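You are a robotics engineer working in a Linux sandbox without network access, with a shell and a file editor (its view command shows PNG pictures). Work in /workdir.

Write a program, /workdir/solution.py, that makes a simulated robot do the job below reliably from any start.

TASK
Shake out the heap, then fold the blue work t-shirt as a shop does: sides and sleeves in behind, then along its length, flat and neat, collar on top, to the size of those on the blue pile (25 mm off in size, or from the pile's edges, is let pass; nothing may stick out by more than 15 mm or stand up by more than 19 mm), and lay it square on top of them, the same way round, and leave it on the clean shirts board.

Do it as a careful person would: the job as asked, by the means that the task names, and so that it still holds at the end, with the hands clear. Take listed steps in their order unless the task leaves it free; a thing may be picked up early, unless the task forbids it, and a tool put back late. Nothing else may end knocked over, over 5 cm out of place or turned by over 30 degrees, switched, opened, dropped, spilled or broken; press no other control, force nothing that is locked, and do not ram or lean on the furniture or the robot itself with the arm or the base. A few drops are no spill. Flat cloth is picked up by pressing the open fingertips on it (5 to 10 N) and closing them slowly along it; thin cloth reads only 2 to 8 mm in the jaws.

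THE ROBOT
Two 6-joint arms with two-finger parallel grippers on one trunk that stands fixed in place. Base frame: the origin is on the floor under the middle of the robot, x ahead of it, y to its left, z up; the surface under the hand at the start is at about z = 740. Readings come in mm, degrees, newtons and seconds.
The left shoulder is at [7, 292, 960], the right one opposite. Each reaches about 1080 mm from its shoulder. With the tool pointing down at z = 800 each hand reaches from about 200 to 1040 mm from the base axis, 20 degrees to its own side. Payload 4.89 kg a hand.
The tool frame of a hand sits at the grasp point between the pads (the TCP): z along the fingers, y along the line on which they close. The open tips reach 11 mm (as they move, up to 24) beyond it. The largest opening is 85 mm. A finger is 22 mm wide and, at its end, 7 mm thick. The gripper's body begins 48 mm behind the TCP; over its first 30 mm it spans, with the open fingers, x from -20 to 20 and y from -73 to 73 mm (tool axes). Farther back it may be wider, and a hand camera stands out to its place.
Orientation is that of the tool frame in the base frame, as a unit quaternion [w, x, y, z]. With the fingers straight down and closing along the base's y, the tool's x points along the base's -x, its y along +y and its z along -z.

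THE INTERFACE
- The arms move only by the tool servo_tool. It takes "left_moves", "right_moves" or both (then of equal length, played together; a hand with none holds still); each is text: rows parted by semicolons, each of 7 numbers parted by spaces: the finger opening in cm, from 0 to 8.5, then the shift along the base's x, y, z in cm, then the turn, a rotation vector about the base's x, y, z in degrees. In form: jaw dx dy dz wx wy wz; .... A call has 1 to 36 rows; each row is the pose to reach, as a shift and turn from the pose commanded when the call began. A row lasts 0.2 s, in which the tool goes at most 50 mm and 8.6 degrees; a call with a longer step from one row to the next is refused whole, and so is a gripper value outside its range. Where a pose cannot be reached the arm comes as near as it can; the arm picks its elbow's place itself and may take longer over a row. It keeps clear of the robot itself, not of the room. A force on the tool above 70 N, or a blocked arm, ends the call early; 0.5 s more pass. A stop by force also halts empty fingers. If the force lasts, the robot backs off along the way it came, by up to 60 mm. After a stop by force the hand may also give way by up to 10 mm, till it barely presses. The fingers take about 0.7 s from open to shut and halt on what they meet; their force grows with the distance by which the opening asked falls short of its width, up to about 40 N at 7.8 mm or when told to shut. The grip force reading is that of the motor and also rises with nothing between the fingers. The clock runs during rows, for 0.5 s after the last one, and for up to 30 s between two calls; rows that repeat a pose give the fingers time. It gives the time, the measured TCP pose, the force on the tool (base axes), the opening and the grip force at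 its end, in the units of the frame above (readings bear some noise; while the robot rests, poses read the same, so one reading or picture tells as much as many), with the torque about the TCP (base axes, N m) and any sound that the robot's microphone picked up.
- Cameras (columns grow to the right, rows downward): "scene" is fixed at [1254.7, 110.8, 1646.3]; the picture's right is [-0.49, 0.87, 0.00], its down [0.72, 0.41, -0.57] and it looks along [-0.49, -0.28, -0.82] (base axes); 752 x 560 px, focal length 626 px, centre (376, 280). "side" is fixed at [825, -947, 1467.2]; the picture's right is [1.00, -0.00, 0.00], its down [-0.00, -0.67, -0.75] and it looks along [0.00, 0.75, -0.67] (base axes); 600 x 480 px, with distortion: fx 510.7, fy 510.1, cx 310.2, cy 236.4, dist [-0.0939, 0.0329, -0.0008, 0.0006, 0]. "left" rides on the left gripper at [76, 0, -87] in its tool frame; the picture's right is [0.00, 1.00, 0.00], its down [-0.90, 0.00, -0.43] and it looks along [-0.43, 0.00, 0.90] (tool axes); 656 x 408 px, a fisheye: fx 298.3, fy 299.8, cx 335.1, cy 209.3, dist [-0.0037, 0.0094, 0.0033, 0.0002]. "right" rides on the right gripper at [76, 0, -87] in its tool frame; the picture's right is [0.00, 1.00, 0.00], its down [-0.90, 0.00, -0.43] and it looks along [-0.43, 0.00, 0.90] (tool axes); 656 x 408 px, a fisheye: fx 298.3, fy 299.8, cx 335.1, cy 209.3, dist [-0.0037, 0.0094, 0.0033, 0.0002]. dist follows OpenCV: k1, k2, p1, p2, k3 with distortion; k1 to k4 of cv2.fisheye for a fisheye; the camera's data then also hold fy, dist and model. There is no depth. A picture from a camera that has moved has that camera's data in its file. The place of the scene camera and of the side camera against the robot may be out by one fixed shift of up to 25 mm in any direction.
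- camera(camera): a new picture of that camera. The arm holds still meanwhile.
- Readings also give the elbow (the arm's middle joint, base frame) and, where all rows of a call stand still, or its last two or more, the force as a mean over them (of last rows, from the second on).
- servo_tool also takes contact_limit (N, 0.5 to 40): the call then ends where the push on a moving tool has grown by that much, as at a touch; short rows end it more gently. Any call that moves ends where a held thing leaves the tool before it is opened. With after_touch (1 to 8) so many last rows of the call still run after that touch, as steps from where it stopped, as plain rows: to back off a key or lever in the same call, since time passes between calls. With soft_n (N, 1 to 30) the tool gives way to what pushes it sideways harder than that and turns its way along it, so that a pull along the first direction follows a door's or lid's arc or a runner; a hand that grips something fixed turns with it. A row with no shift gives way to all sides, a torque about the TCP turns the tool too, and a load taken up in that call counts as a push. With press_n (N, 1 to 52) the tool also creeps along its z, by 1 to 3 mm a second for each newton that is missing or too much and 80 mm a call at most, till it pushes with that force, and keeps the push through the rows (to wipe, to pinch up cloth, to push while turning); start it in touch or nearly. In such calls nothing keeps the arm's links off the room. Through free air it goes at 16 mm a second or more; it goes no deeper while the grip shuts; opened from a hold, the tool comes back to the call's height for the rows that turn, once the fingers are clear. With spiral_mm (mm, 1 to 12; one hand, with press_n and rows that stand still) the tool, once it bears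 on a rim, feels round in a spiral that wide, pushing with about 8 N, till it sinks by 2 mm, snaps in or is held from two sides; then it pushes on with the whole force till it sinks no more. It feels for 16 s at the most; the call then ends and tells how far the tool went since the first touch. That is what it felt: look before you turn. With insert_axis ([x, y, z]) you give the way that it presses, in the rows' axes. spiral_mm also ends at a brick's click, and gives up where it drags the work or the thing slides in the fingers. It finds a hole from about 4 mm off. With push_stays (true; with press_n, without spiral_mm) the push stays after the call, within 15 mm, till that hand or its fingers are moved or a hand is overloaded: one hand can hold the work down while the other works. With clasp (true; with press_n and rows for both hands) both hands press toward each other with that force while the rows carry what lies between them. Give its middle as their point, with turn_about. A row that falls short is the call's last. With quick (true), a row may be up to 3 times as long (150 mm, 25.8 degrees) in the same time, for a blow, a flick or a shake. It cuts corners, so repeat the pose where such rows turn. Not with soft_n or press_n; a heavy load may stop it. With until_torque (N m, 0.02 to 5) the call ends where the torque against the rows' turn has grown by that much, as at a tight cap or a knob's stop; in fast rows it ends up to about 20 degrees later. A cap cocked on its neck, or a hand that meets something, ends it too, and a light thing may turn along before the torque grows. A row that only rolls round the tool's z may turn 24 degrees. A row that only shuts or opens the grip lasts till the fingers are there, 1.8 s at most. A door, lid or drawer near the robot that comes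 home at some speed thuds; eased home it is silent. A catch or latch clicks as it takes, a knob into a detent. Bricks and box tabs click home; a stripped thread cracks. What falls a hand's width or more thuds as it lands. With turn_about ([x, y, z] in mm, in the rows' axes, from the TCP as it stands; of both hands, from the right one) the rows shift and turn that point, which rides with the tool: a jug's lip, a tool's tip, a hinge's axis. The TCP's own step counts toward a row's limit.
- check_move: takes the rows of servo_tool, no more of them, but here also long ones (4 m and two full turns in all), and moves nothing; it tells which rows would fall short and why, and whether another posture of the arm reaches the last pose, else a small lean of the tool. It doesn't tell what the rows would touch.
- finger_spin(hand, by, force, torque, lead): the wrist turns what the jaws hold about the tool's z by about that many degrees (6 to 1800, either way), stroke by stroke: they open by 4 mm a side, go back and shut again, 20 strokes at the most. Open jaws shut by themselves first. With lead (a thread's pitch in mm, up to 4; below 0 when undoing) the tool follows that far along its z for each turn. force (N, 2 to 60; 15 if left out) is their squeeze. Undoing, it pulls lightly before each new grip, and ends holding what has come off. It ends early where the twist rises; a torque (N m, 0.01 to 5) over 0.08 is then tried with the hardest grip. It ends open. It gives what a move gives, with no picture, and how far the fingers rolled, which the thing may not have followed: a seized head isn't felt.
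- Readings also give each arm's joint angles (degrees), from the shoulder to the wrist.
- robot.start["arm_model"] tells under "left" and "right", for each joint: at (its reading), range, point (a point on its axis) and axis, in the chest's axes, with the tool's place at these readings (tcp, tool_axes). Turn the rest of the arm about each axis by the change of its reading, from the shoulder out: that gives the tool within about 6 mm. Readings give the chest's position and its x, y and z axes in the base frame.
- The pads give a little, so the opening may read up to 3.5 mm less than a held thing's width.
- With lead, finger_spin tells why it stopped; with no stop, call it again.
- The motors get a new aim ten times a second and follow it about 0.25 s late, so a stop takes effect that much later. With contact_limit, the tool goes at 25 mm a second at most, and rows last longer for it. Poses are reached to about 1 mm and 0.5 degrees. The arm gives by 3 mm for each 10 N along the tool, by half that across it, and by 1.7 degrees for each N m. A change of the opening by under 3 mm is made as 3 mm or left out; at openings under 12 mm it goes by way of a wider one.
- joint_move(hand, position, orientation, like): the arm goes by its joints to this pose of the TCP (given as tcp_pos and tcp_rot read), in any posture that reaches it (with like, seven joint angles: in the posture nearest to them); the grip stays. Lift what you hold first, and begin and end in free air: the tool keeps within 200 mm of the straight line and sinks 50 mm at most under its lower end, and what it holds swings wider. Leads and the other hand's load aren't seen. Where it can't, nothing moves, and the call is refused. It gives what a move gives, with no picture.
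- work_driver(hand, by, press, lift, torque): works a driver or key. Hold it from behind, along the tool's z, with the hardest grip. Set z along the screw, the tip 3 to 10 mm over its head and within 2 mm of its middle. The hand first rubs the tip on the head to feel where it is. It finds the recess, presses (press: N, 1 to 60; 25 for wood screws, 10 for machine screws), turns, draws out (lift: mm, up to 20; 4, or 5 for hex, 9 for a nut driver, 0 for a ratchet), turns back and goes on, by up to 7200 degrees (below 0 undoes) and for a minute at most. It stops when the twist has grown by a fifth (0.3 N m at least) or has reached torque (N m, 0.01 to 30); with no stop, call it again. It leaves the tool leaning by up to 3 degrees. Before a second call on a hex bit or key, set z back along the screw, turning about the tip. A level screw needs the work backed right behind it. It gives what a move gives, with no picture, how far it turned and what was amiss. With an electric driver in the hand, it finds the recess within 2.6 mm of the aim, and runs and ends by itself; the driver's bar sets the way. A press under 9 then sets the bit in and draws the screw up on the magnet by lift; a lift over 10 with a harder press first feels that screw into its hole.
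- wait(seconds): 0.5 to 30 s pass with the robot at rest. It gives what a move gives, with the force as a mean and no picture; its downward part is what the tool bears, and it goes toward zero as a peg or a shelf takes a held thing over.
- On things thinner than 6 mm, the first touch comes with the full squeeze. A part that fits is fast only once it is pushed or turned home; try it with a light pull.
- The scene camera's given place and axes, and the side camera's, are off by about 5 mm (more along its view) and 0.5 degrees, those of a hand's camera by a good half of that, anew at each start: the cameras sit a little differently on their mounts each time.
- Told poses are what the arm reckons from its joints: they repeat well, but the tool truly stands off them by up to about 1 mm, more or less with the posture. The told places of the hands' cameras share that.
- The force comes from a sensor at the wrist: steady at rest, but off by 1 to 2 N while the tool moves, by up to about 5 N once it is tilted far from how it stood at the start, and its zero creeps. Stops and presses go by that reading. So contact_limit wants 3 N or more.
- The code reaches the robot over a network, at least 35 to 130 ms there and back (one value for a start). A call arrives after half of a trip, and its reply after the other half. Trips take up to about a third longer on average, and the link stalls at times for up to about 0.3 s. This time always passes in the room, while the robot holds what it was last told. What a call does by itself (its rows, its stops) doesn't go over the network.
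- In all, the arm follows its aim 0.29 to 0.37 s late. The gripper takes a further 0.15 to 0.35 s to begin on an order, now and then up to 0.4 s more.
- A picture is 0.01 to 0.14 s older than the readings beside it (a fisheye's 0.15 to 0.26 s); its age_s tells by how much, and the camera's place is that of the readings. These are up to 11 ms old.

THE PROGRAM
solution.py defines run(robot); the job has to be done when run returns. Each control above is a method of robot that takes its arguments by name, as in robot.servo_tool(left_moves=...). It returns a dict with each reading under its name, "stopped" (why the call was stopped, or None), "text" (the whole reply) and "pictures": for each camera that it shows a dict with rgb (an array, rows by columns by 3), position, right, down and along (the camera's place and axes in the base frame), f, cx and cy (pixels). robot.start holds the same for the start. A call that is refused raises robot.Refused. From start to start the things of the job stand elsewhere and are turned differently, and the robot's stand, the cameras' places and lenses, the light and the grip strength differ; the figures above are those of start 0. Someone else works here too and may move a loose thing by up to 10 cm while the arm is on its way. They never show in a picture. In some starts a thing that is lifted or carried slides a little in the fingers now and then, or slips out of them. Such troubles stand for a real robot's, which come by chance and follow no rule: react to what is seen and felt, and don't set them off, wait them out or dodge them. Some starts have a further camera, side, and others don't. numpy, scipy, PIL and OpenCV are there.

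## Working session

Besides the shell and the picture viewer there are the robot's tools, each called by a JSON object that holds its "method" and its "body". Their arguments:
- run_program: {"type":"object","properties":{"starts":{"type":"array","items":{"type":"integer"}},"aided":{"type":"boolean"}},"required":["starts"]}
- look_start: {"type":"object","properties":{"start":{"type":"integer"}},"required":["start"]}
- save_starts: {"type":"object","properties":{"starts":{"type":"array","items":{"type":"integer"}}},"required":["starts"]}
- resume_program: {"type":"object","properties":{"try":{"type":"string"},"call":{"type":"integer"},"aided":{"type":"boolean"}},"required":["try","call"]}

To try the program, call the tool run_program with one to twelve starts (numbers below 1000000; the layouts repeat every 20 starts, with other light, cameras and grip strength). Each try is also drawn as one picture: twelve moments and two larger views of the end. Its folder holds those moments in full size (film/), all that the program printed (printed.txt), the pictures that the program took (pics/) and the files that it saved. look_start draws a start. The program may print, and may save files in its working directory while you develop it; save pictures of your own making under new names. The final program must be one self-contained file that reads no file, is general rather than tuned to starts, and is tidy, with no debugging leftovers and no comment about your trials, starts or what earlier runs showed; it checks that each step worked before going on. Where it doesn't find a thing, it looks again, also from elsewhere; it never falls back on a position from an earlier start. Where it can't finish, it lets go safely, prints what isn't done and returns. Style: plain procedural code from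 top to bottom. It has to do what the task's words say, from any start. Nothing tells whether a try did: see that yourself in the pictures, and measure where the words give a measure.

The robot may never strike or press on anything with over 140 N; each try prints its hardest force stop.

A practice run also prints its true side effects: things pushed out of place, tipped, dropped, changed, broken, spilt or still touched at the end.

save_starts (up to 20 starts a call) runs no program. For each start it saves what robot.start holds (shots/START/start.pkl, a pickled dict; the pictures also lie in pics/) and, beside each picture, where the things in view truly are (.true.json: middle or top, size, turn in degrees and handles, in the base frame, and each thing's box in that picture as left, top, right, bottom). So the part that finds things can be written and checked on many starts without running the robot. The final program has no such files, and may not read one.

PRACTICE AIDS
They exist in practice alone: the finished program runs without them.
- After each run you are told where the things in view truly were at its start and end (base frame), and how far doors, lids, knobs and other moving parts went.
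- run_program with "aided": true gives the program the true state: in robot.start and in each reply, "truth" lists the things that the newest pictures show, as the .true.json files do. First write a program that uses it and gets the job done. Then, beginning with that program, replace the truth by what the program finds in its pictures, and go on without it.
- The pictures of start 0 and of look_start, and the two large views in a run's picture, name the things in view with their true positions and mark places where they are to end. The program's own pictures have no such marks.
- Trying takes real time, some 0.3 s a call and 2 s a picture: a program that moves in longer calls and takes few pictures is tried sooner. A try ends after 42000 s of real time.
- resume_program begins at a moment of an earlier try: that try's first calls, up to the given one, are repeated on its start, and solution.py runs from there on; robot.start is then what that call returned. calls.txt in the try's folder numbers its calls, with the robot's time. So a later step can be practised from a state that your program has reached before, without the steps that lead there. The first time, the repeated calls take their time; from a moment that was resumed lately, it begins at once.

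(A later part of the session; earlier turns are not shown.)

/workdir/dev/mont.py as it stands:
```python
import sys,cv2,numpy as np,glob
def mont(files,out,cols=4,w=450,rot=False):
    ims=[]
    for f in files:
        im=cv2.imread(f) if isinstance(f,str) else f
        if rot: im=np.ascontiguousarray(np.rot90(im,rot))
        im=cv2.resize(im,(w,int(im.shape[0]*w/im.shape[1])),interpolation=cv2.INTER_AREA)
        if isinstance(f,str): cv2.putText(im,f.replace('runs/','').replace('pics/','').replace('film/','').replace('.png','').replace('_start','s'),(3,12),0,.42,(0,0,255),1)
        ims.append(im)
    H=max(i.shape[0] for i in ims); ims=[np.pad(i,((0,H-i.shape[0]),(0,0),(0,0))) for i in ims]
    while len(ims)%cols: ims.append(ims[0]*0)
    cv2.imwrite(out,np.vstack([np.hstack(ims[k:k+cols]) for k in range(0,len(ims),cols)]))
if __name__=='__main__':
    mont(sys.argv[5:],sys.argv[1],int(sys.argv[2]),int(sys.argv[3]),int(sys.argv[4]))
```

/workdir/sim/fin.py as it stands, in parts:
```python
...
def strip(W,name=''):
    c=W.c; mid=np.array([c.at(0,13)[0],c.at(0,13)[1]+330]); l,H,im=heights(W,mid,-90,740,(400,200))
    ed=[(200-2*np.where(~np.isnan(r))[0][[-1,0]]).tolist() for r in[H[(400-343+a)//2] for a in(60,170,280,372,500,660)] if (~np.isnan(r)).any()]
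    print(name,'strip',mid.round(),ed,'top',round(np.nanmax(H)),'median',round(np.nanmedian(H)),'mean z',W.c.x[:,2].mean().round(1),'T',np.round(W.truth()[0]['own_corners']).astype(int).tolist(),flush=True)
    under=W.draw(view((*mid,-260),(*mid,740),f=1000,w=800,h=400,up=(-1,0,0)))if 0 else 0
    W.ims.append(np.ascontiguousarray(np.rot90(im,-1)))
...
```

View /workdir/v/a.png

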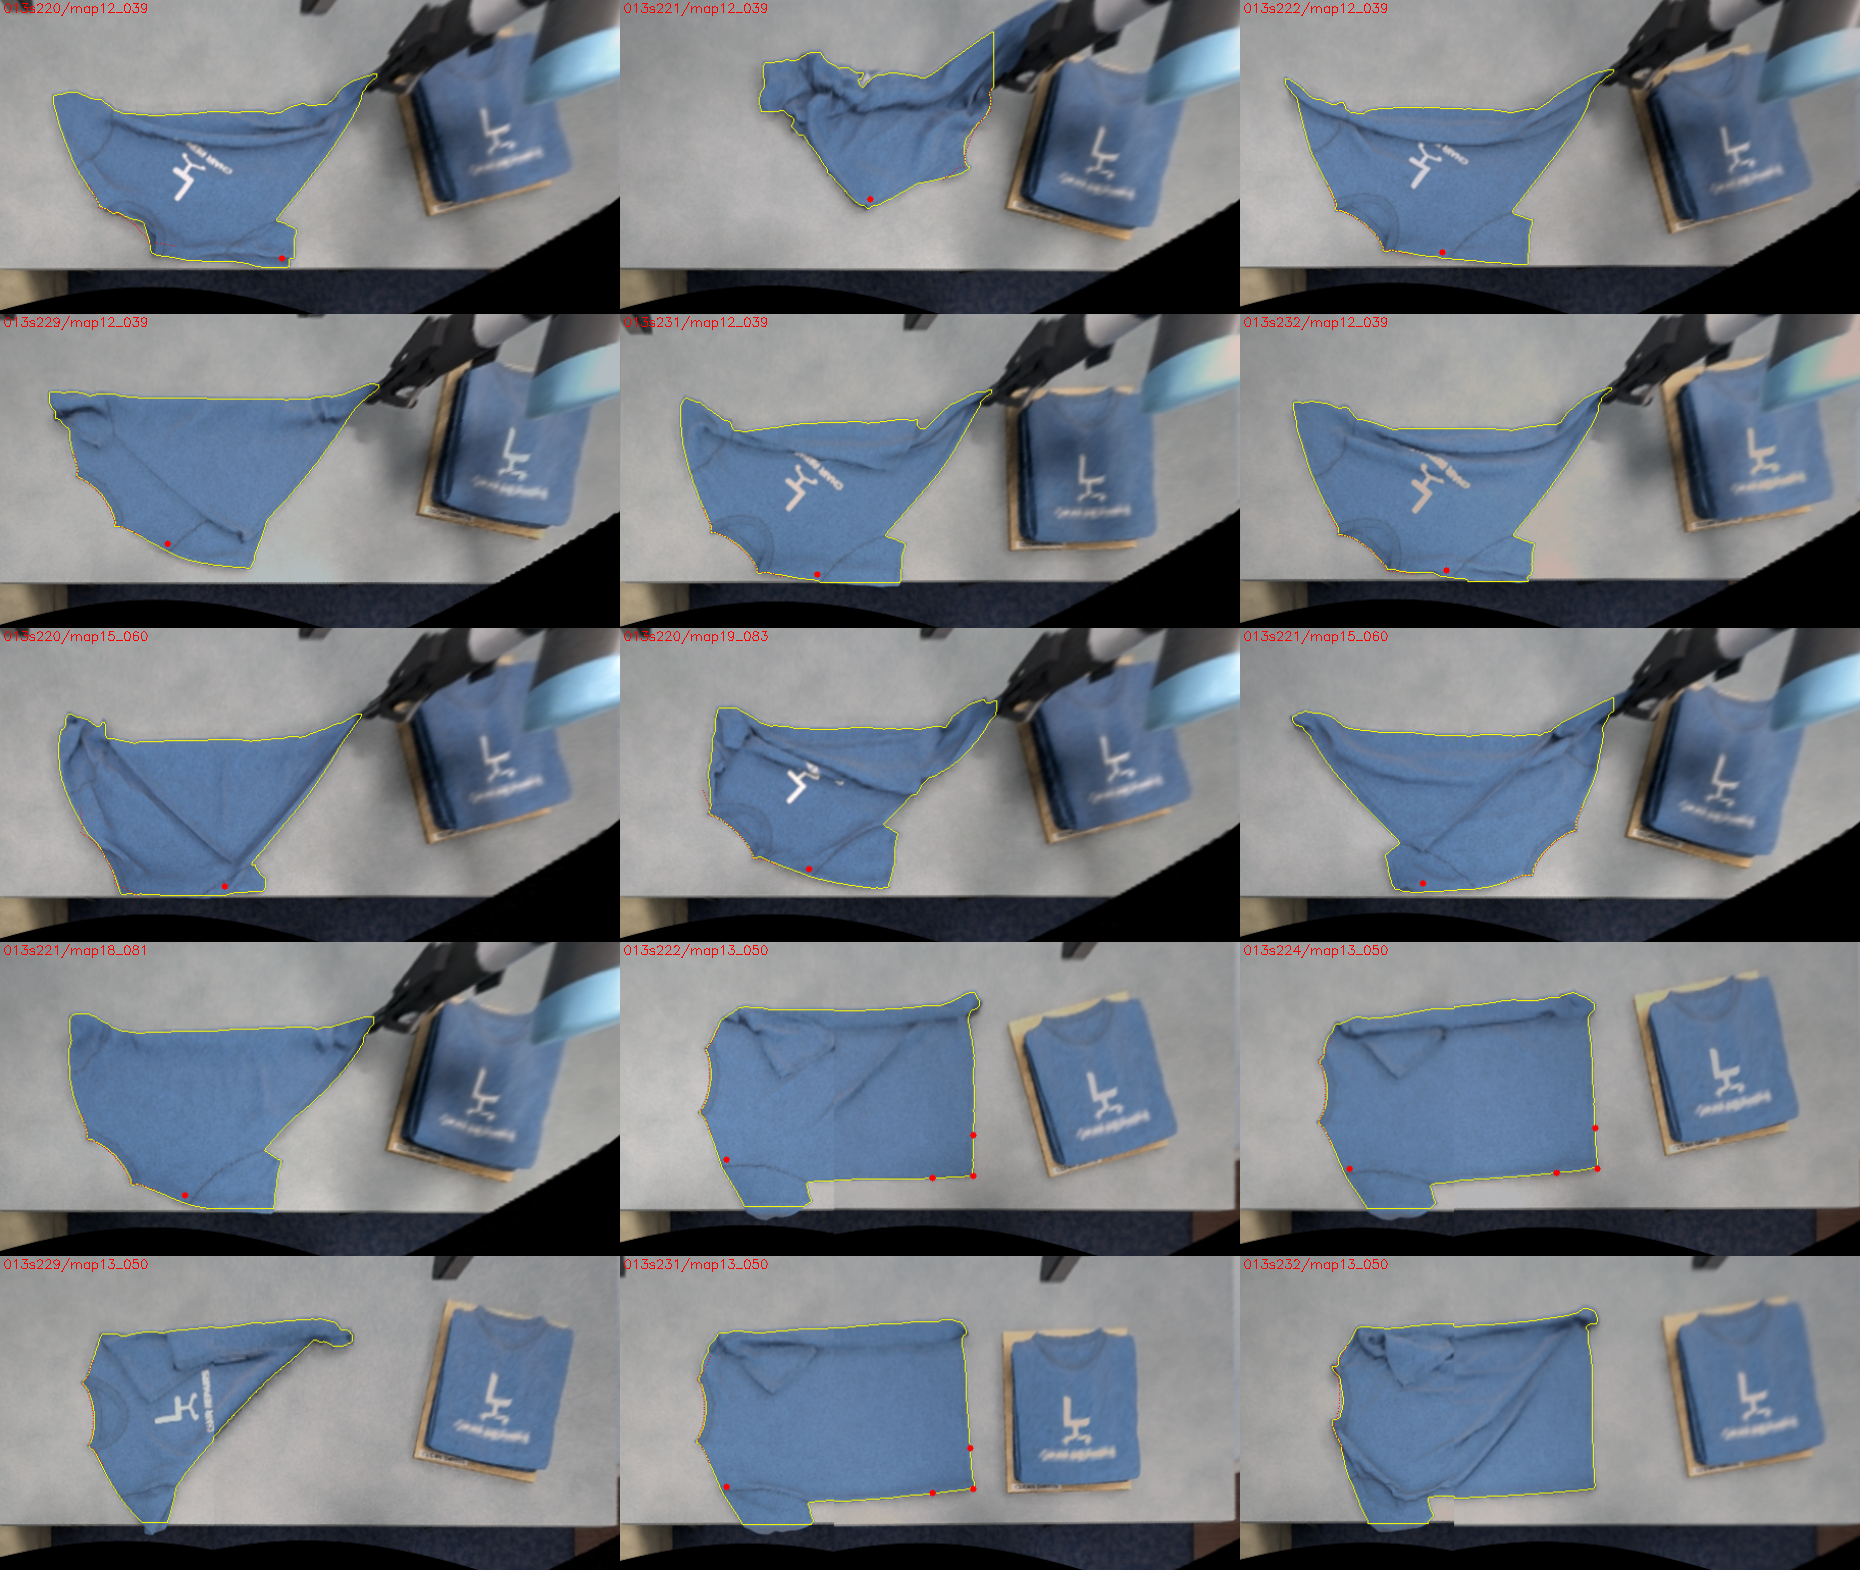

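```bash
cd /workdir; cat /tmp/s1.py; cat /tmp/s2.py; ls v | tail -30; tail -5 runs/013_start224/printed.txt | cut -c1-600
```

```text
import sys; sys.path.insert(0,'/workdir/dev'); from stereo import *
R={220:((688.5,-174.9),82,(203,205,207,209)),221:((708.9,-171.5),83.9,(189,191,193,195)),223:((695,-175),82,(146,148,150,152)),224:((708.6,-177),83,(153,155,157,159)),231:((675,-179),81,(146,148,150,152)),2231:((695,-175),82,(175,177,179,181))}
ims=[]
for s,(m,y,n) in R.items():
    G,al,ac=frame(np.array(m),y); H,q,rgb=sweep([f'/workdir/runs/013_start{str(s)[:3]}/pics/{k}_right.png' for k in n],G); np.savez(f'/tmp/h{s}.npz',H=H,q=q,rgb=rgb)
    tab=(q>.4)&(rgb.min(2)>130)&(np.ptp(rgb,axis=2)<25)&(H<15); inn=(abs(al)[:,None]<170)&(abs(ac)<125)&(q>.3)
    print(s,'table',np.median(H[tab]).round(1),'shirt pct',np.percentile(H[inn],[5,25,50,75,95,99]).round(1)); ims.append(picture(H,q,rgb,al,ac,45,95,text=str(s)))
mont(ims,'/workdir/v/a.png',2,900)
import sys; sys.path.insert(0,'/workdir/dev'); from stereo import *
ims=[]
for s in (220,221,222,223,224,230,231):
    f=sorted(glob.glob(f'/workdir/runs/013_start{s}/pics/*_left.png'))[-5:-1]
    G,al,ac=frame(np.array((770,400)),83,L=760,W=360); H,q,rgb=sweep(f,G,hs=np.arange(-6,56,1.5)); np.savez(f'/tmp/g{s}.npz',H=H,q=q,rgb=rgb)
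    tab=(q>.4)&(rgb.min(2)>130)&(np.ptp(rgb,axis=2)<25)&(H<15); t=np.median(H[tab])
    print(s,'table',t.round(1)); ims.append(picture(H-t,q,np.uint8(np.clip((rgb-20.)*1.5,0,255)),al,ac,0,40,box=(688,286),text=str(s)))
mont(ims,'/workdir/v/a.png',3,660)
m0.png
m1.png
m2.png
m3.png
p0.png
p1.png
p2.png
p3.png
p4.png
p9.png
q12.png
q51919.png
q79099.png
q9.png
r1.png
r2.png
scene_a.png
scene_b.png
scene_c.png
side.png
t1_0.1.png
t1_0.3.png
t1_0.8.png
t2_0.3.png
ta.png
tb.png
tc.png
td.png
te.png
top.png
```

```bash
cd /workdir; time python3 /tmp/s1.py; cp v/a.png v/b.png; python3 /tmp/s2.py; grep -h -A3 'own_corners\|truly' runs/013_start224/calls.txt | head; tail -3 runs/013_start224/calls.txt | cut -c1-400
```

```text
220 table -1.3 shirt pct [48.  59.9 66.  69.8 76.3 78.4]
221 table -0.0 shirt pct [47.2 61.8 71.8 78.4 87.4 89.6]
223 table 7.1 shirt pct [ 53.1  66.3  75.   84.1  97.7 101. ]
224 table 2.0 shirt pct [54.3 67.2 70.8 74.9 79.6 84.1]
231 table 6.4 shirt pct [49.7 64.3 71.1 79.8 96.4 99.9]
2231 table 6.2 shirt pct [54.2 65.4 75.3 84.2 93.2 98.7]
220 table 3.2
221 table 8.5
222 table 3.8
223 table 0.7
224 table 4.3
230 table -1.7
231 table -2.5
143 261.5 s servo_tool
144 264.9 s servo_tool
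145 264.9 s camera
real	0m33.757s
user	0m32.923s
sys	0m0.775s
```

View /workdir/v/b.png

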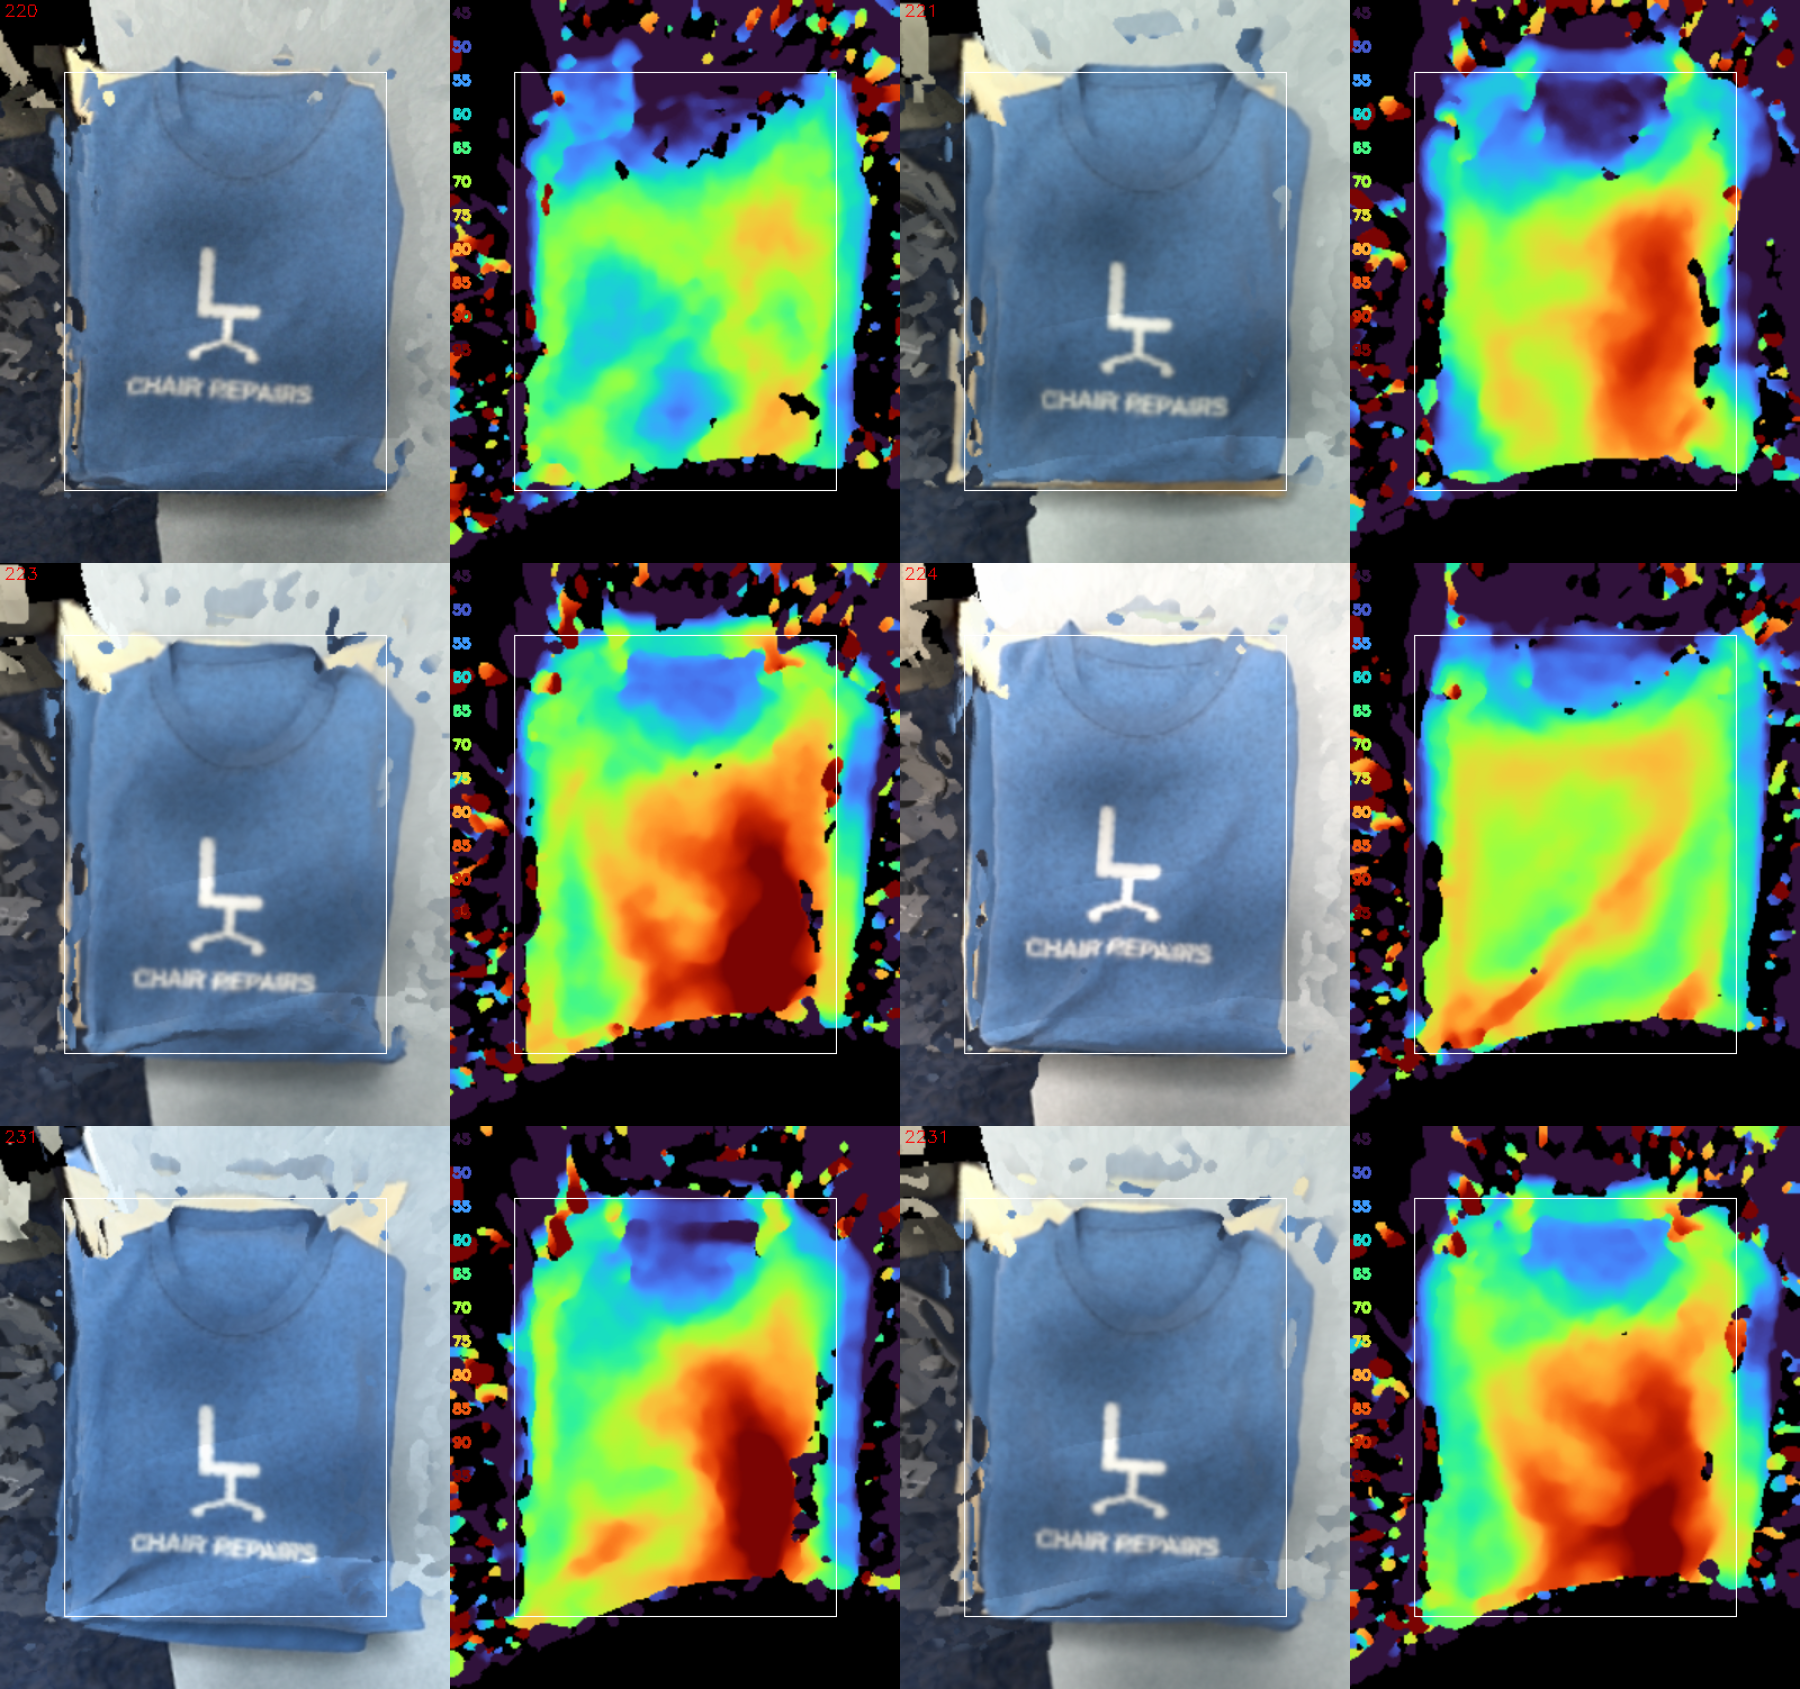

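View /workdir/v/a.png

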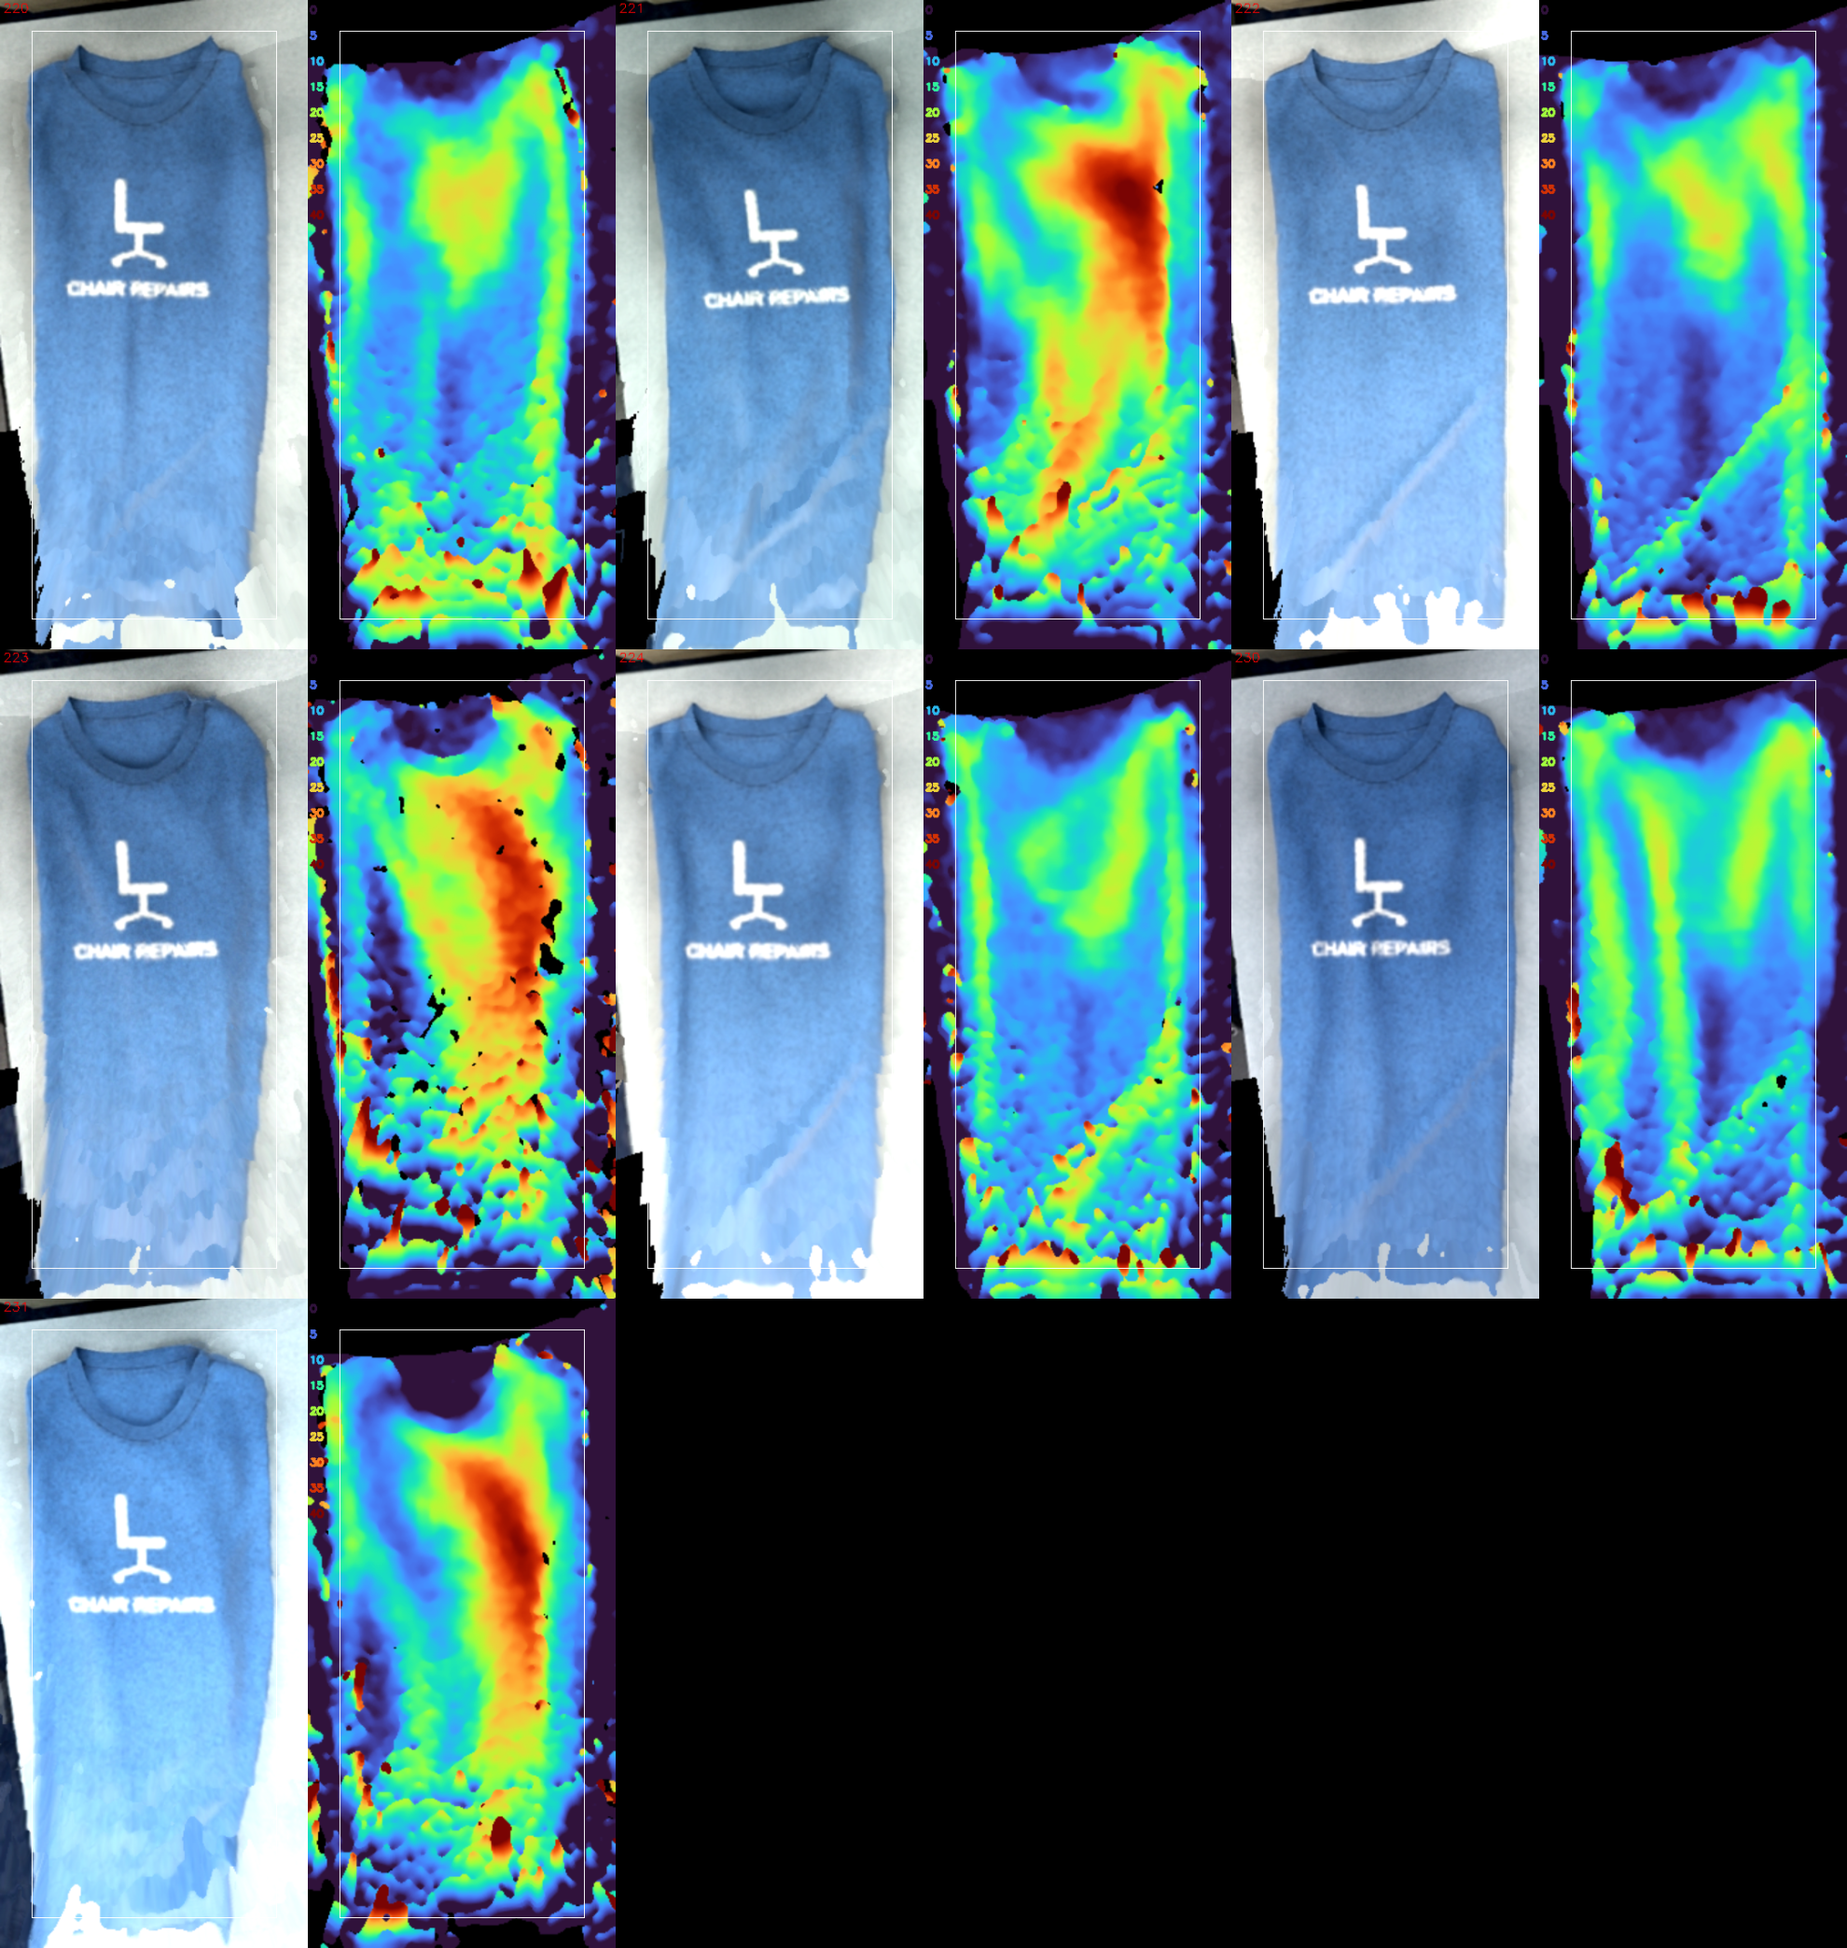

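```bash
cd /workdir; for s in 220 221 222 223 224 230 231; do echo == $s; grep -h 'strip near' runs/013_start$s/log.txt | python3 -c "
import sys,re,json
for l in sys.stdin:
    n,f=[json.loads(x) for x in re.findall(r'\[[^\]]*\]',l)]; print(n[::4]); print(f[::4]); print([a-b for a,b in zip(n,f)][::4], l.split(']')[-1].strip())"; grep -h 'fold_sides>\|fold_onto_pile>pinch' runs/013_start$s/log.txt | grep -o ' w[0-9.]* g[0-9]*' | tr '\n' ' '; echo; grep -h ' pile \|edge ' runs/013_start$s/log.txt | tail -n +5 | cut -c1-90; done; python3 dev/mont.py v/a.png 3 656 0 runs/013_start226/pics/01[5-7]_left.png runs/013_start226/pics/00[2-9]_*t.png runs/013_start232/pics/1[78]*_right.png | head
```

```text
== 220
[134, 133, 130, 125, 124, 124, 124, 120, 117, 121]
[-136, -149, -155, -156, -153, -143, -140, -138, -136, -136]
[270, 282, 285, 281, 277, 267, 264, 258, 253, 257] length 680 axis -97.7
 w36.4 g0  w36.0 g0  w4.8 g5  w2.4 g41  w3.2 g41  w2.4 g41  w3.2 g41  w2.4 g41  w2.8 g41  w2.0 g41  w23.9 g0  w23.9 g0  w36.0 g0  w36.0 g0  w2.0 g41  w2.4 g42  w2.0 g41  w2.4 g41 
      pile 26.269314325500577 [ 940.3 -382.1] 17.1 374 287
      edge 587.5 top 38.269314325500574 clear -167.4125316178128
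      pile 26.269314325500577 [ 939.3 -382.4] 16.5 373 287
      pile 26.269314325500577 [ 798.4 -239.8] 60.5 373 290
      pile 26.269314325500577 [ 688.5 -194.6] 82.6 373 291
      pile 26.269314325500577 [ 688.5 -174.9] 82.0 371 290
      pile 26.269314325500577 [ 948.8 -388.2] 14.9 415 312
== 221
[128, 125, 118, 110, 107, 107, 104, 104, 102, 104]
[-162, -162, -163, -165, -167, -157, -161, -153, -148, -138]
[290, 287, 281, 275, 274, 264, 265, 257, 250, 242] length 695 axis -97.3
 w35.5 g1  w36.3 g0  w5.9 g3  w2.3 g23  w3.1 g26  w2.3 g23  w3.1 g26  w2.3 g24  w3.1 g25  w2.3 g23  w24.2 g0  w24.6 g0  w36.3 g0  w36.3 g0  w5.5 g3  w6.2 g5  w2.3 g26  w5.5 g3 
      pile 24.56935632102753 [ 887.5 -361.2] -12.8 375 289
      edge 590.0 top 36.56935632102753 clear -157.54601082223405
      pile 24.56935632102753 [ 886.3 -362.8] -12.1 375 289
      pile 24.56935632102753 [ 819.  -258.6] 48.4 374 289
      pile 24.56935632102753 [ 802.9 -237.2] 59.0 375 291
      pile 24.56935632102753 [ 706.4 -193.7] 83.5 374 293
      pile 24.56935632102753 [ 708.9 -171.5] 83.9 373 292
      pile 24.56935632102753 [ 894.6 -374.9] -9.5 417 317
== 222
[129, 125, 121, 116, 117, 118, 118, 119, 120, 121]
[-148, -149, -151, -153, -155, -152, -153, -150, -147, -144]
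[277, 274, 272, 269, 272, 270, 271, 269, 267, 265] length 691 axis -96.5
 w36.0 g0  w36.0 g0  w6.1 g5  w5.4 g4  w3.1 g36  w3.1 g36  w3.1 g37  w2.7 g37  w3.1 g36  w2.7 g37  w24.1 g0  w24.1 g0  w36.0 g0  w36.4 g0  w36.0 g0  w36.7 g0  w2.4 g37  w5.1 g5  w2.4 g37  w2.7 g37 
      pile 25.85893248095534 [ 895.1 -380.2] 17.1 375 288
      edge 595.0 top 37.85893248095534 clear -165.4598033463284
      pile 25.85893248095534 [ 893. -381.] 17.2 375 288
      pile 25.85893248095534 [ 807.1 -237.4] 59.0 374 290
      pile 25.85893248095534 [ 713.4 -201.2] 84.0 372 292
      pile 25.85893248095534 [ 715.2 -178.2] 84.0 371 291
== 223
[120, 117, 112, 106, 105, 101, 101, 98, 98, 97]
[-160, -164, -169, -170, -171, -166, -159, -159, -150, -146]
[280, 281, 281, 276, 276, 267, 260, 257, 248, 243] length 697 axis -97.8
 w36.5 g0  w36.9 g0  w5.7 g6  w2.3 g33  w5.3 g4  w2.3 g33  w3.4 g33  w2.3 g33  w3.0 g33  w2.3 g33  w24.3 g0  w24.3 g0  w50.2 g0  w50.5 g0  w7.2 g6  w5.3 g4  w7.2 g5  w5.3 g3 
      pile 38.67450450655844 [ 901.7 -339.2] 17.8 368 285
      edge 590.0 top 50.67450450655844 clear -122.8485619673832
      pile 38.67450450655844 [ 901.9 -339.3] 17.5 368 285
      pile 38.67450450655844 [ 803.5 -238.3] 60.3 369 287
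      pile 38.67450450655844 [ 695.1 -197.5] 82.7 369 288
      pile 38.67450450655844 [ 694.8 -175. ] 81.9 367 288
      pile 38.67450450655844 [ 904.7 -349.2] 16.1 410 313
== 224
[132, 128, 122, 117, 118, 118, 114, 115, 116, 114]
[-142, -144, -148, -150, -149, -146, -143, -140, -138, -131]
[274, 272, 270, 267, 267, 264, 257, 255, 254, 245] length 685 axis -96.5
 w35.6 g0  w36.0 g0  w3.2 g45  w2.8 g44  w3.2 g44  w2.8 g45  w3.2 g45  w2.8 g44  w3.2 g45  w2.4 g45  w24.0 g0  w23.6 g0  w36.4 g0  w35.6 g0  w4.4 g44  w2.4 g45  w4.4 g43  w2.4 g45 
      pile 38.03867817283049 [ 934.6 -383.1] 13.3 369 284
      edge 590.0 top 50.03867817283049 clear -178.23011880994503
      pile 38.03867817283049 [ 934.3 -385.2] 14.0 369 284
      pile 38.03867817283049 [ 801.6 -234.4] 59.0 369 286
      pile 38.03867817283049 [ 708.2 -201.3] 83.7 368 287
      pile 38.03867817283049 [ 708.6 -177. ] 83.0 367 287
      pile 38.03867817283049 [ 935.4 -381.7] 12.5 404 299
== 230
[128, 123, 118, 115, 113, 114, 112, 112, 112, 112]
[-162, -160, -164, -163, -165, -162, -156, -155, -153, -153]
[290, 283, 282, 278, 278, 276, 268, 267, 265, 265] length 691 axis -97.3
 w35.6 g0  w36.0 g0  w3.6 g32  w3.2 g34  w3.2 g32  w3.2 g34  w3.2 g32  w2.8 g34  w3.2 g32  w2.8 g34  w24.4 g0  w24.0 g0  w36.0 g0  w36.4 g0  w36.0 g0  w36.4 g0  w2.0 g33  w2.0 g36  w2.0 g32  w2.0 g36 
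      pile 32.708478916778205 [ 916.2 -325.6] 5.2 374 286
      edge 597.5 top 44.708478916778205 clear -144.53609185562829
      pile 32.708478916778205 [ 915.7 -328.2] 6.1 373 287
      pile 32.708478916778205 [ 815.  -232.9] 59.0 373 290
      pile 32.708478916778205 [ 714.9 -197.4] 82.9 373 291
      pile 32.708478916778205 [ 717.2 -171. ] 82.9 370 291
== 231
[128, 124, 120, 115, 115, 114, 115, 110, 106, 103]
[-156, -160, -165, -169, -173, -165, -165, -158, -145, -142]
[284, 284, 285, 284, 288, 279, 280, 268, 251, 245] length 695 axis -99.0
 w36.3 g0  w36.0 g0  w3.6 g34  w2.0 g35  w3.6 g35  w2.0 g35  w3.6 g35  w2.0 g35  w3.3 g35  w2.0 g35  w24.4 g0  w24.1 g0  w50.5 g0  w50.5 g0  w3.6 g35  w4.3 g31  w3.6 g35  w4.3 g31 
      pile 35.22438968483598 [ 851.5 -338.4] 3.2 372 284
      edge 585.0 top 47.22438968483598 clear -163.80095882195462
      pile 35.22438968483598 [ 850.5 -338.7] 3.1 369 283
      pile 35.22438968483598 [ 795.9 -233.8] 60.3 370 287
      pile 35.22438968483598 [ 672.6 -195.2] 81.0 370 288
      pile 35.22438968483598 [ 675.4 -179.1] 80.9 368 287
      pile 35.22438968483598 [ 676.7 -184.8] 79.7 404 315
      pile 35.22438968483598 [ 858.1 -344.3] 2.6 415 311[ WARN:0@0.013] global loadsave.cpp:275 findDecoder imread_('runs/013_start226/pics/01[5-7]_left.png'): can't open/read file: check file path/integrity
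Traceback (most recent call last):
  File "/workdir/dev/mont.py", line 14, in <module>
    mont(sys.argv[5:],sys.argv[1],int(sys.argv[2]),int(sys.argv[3]),int(sys.argv[4]))
    ~~~~^^^^^^^^^^^^^^^^^^^^^^^^^^^^^^^^^^^^^^^^^^^^^^^^^^^^^^^^^^^^^^^^^^^^^^^^^^^^^
  File "/workdir/dev/mont.py", line 7, in mont
    im=cv2.resize(im,(w,int(im.shape[0]*w/im.shape[1])),interpolation=cv2.INTER_AREA)
                            ^^^^^^^^
AttributeError: 'NoneType' object has no attribute 'shape'
```

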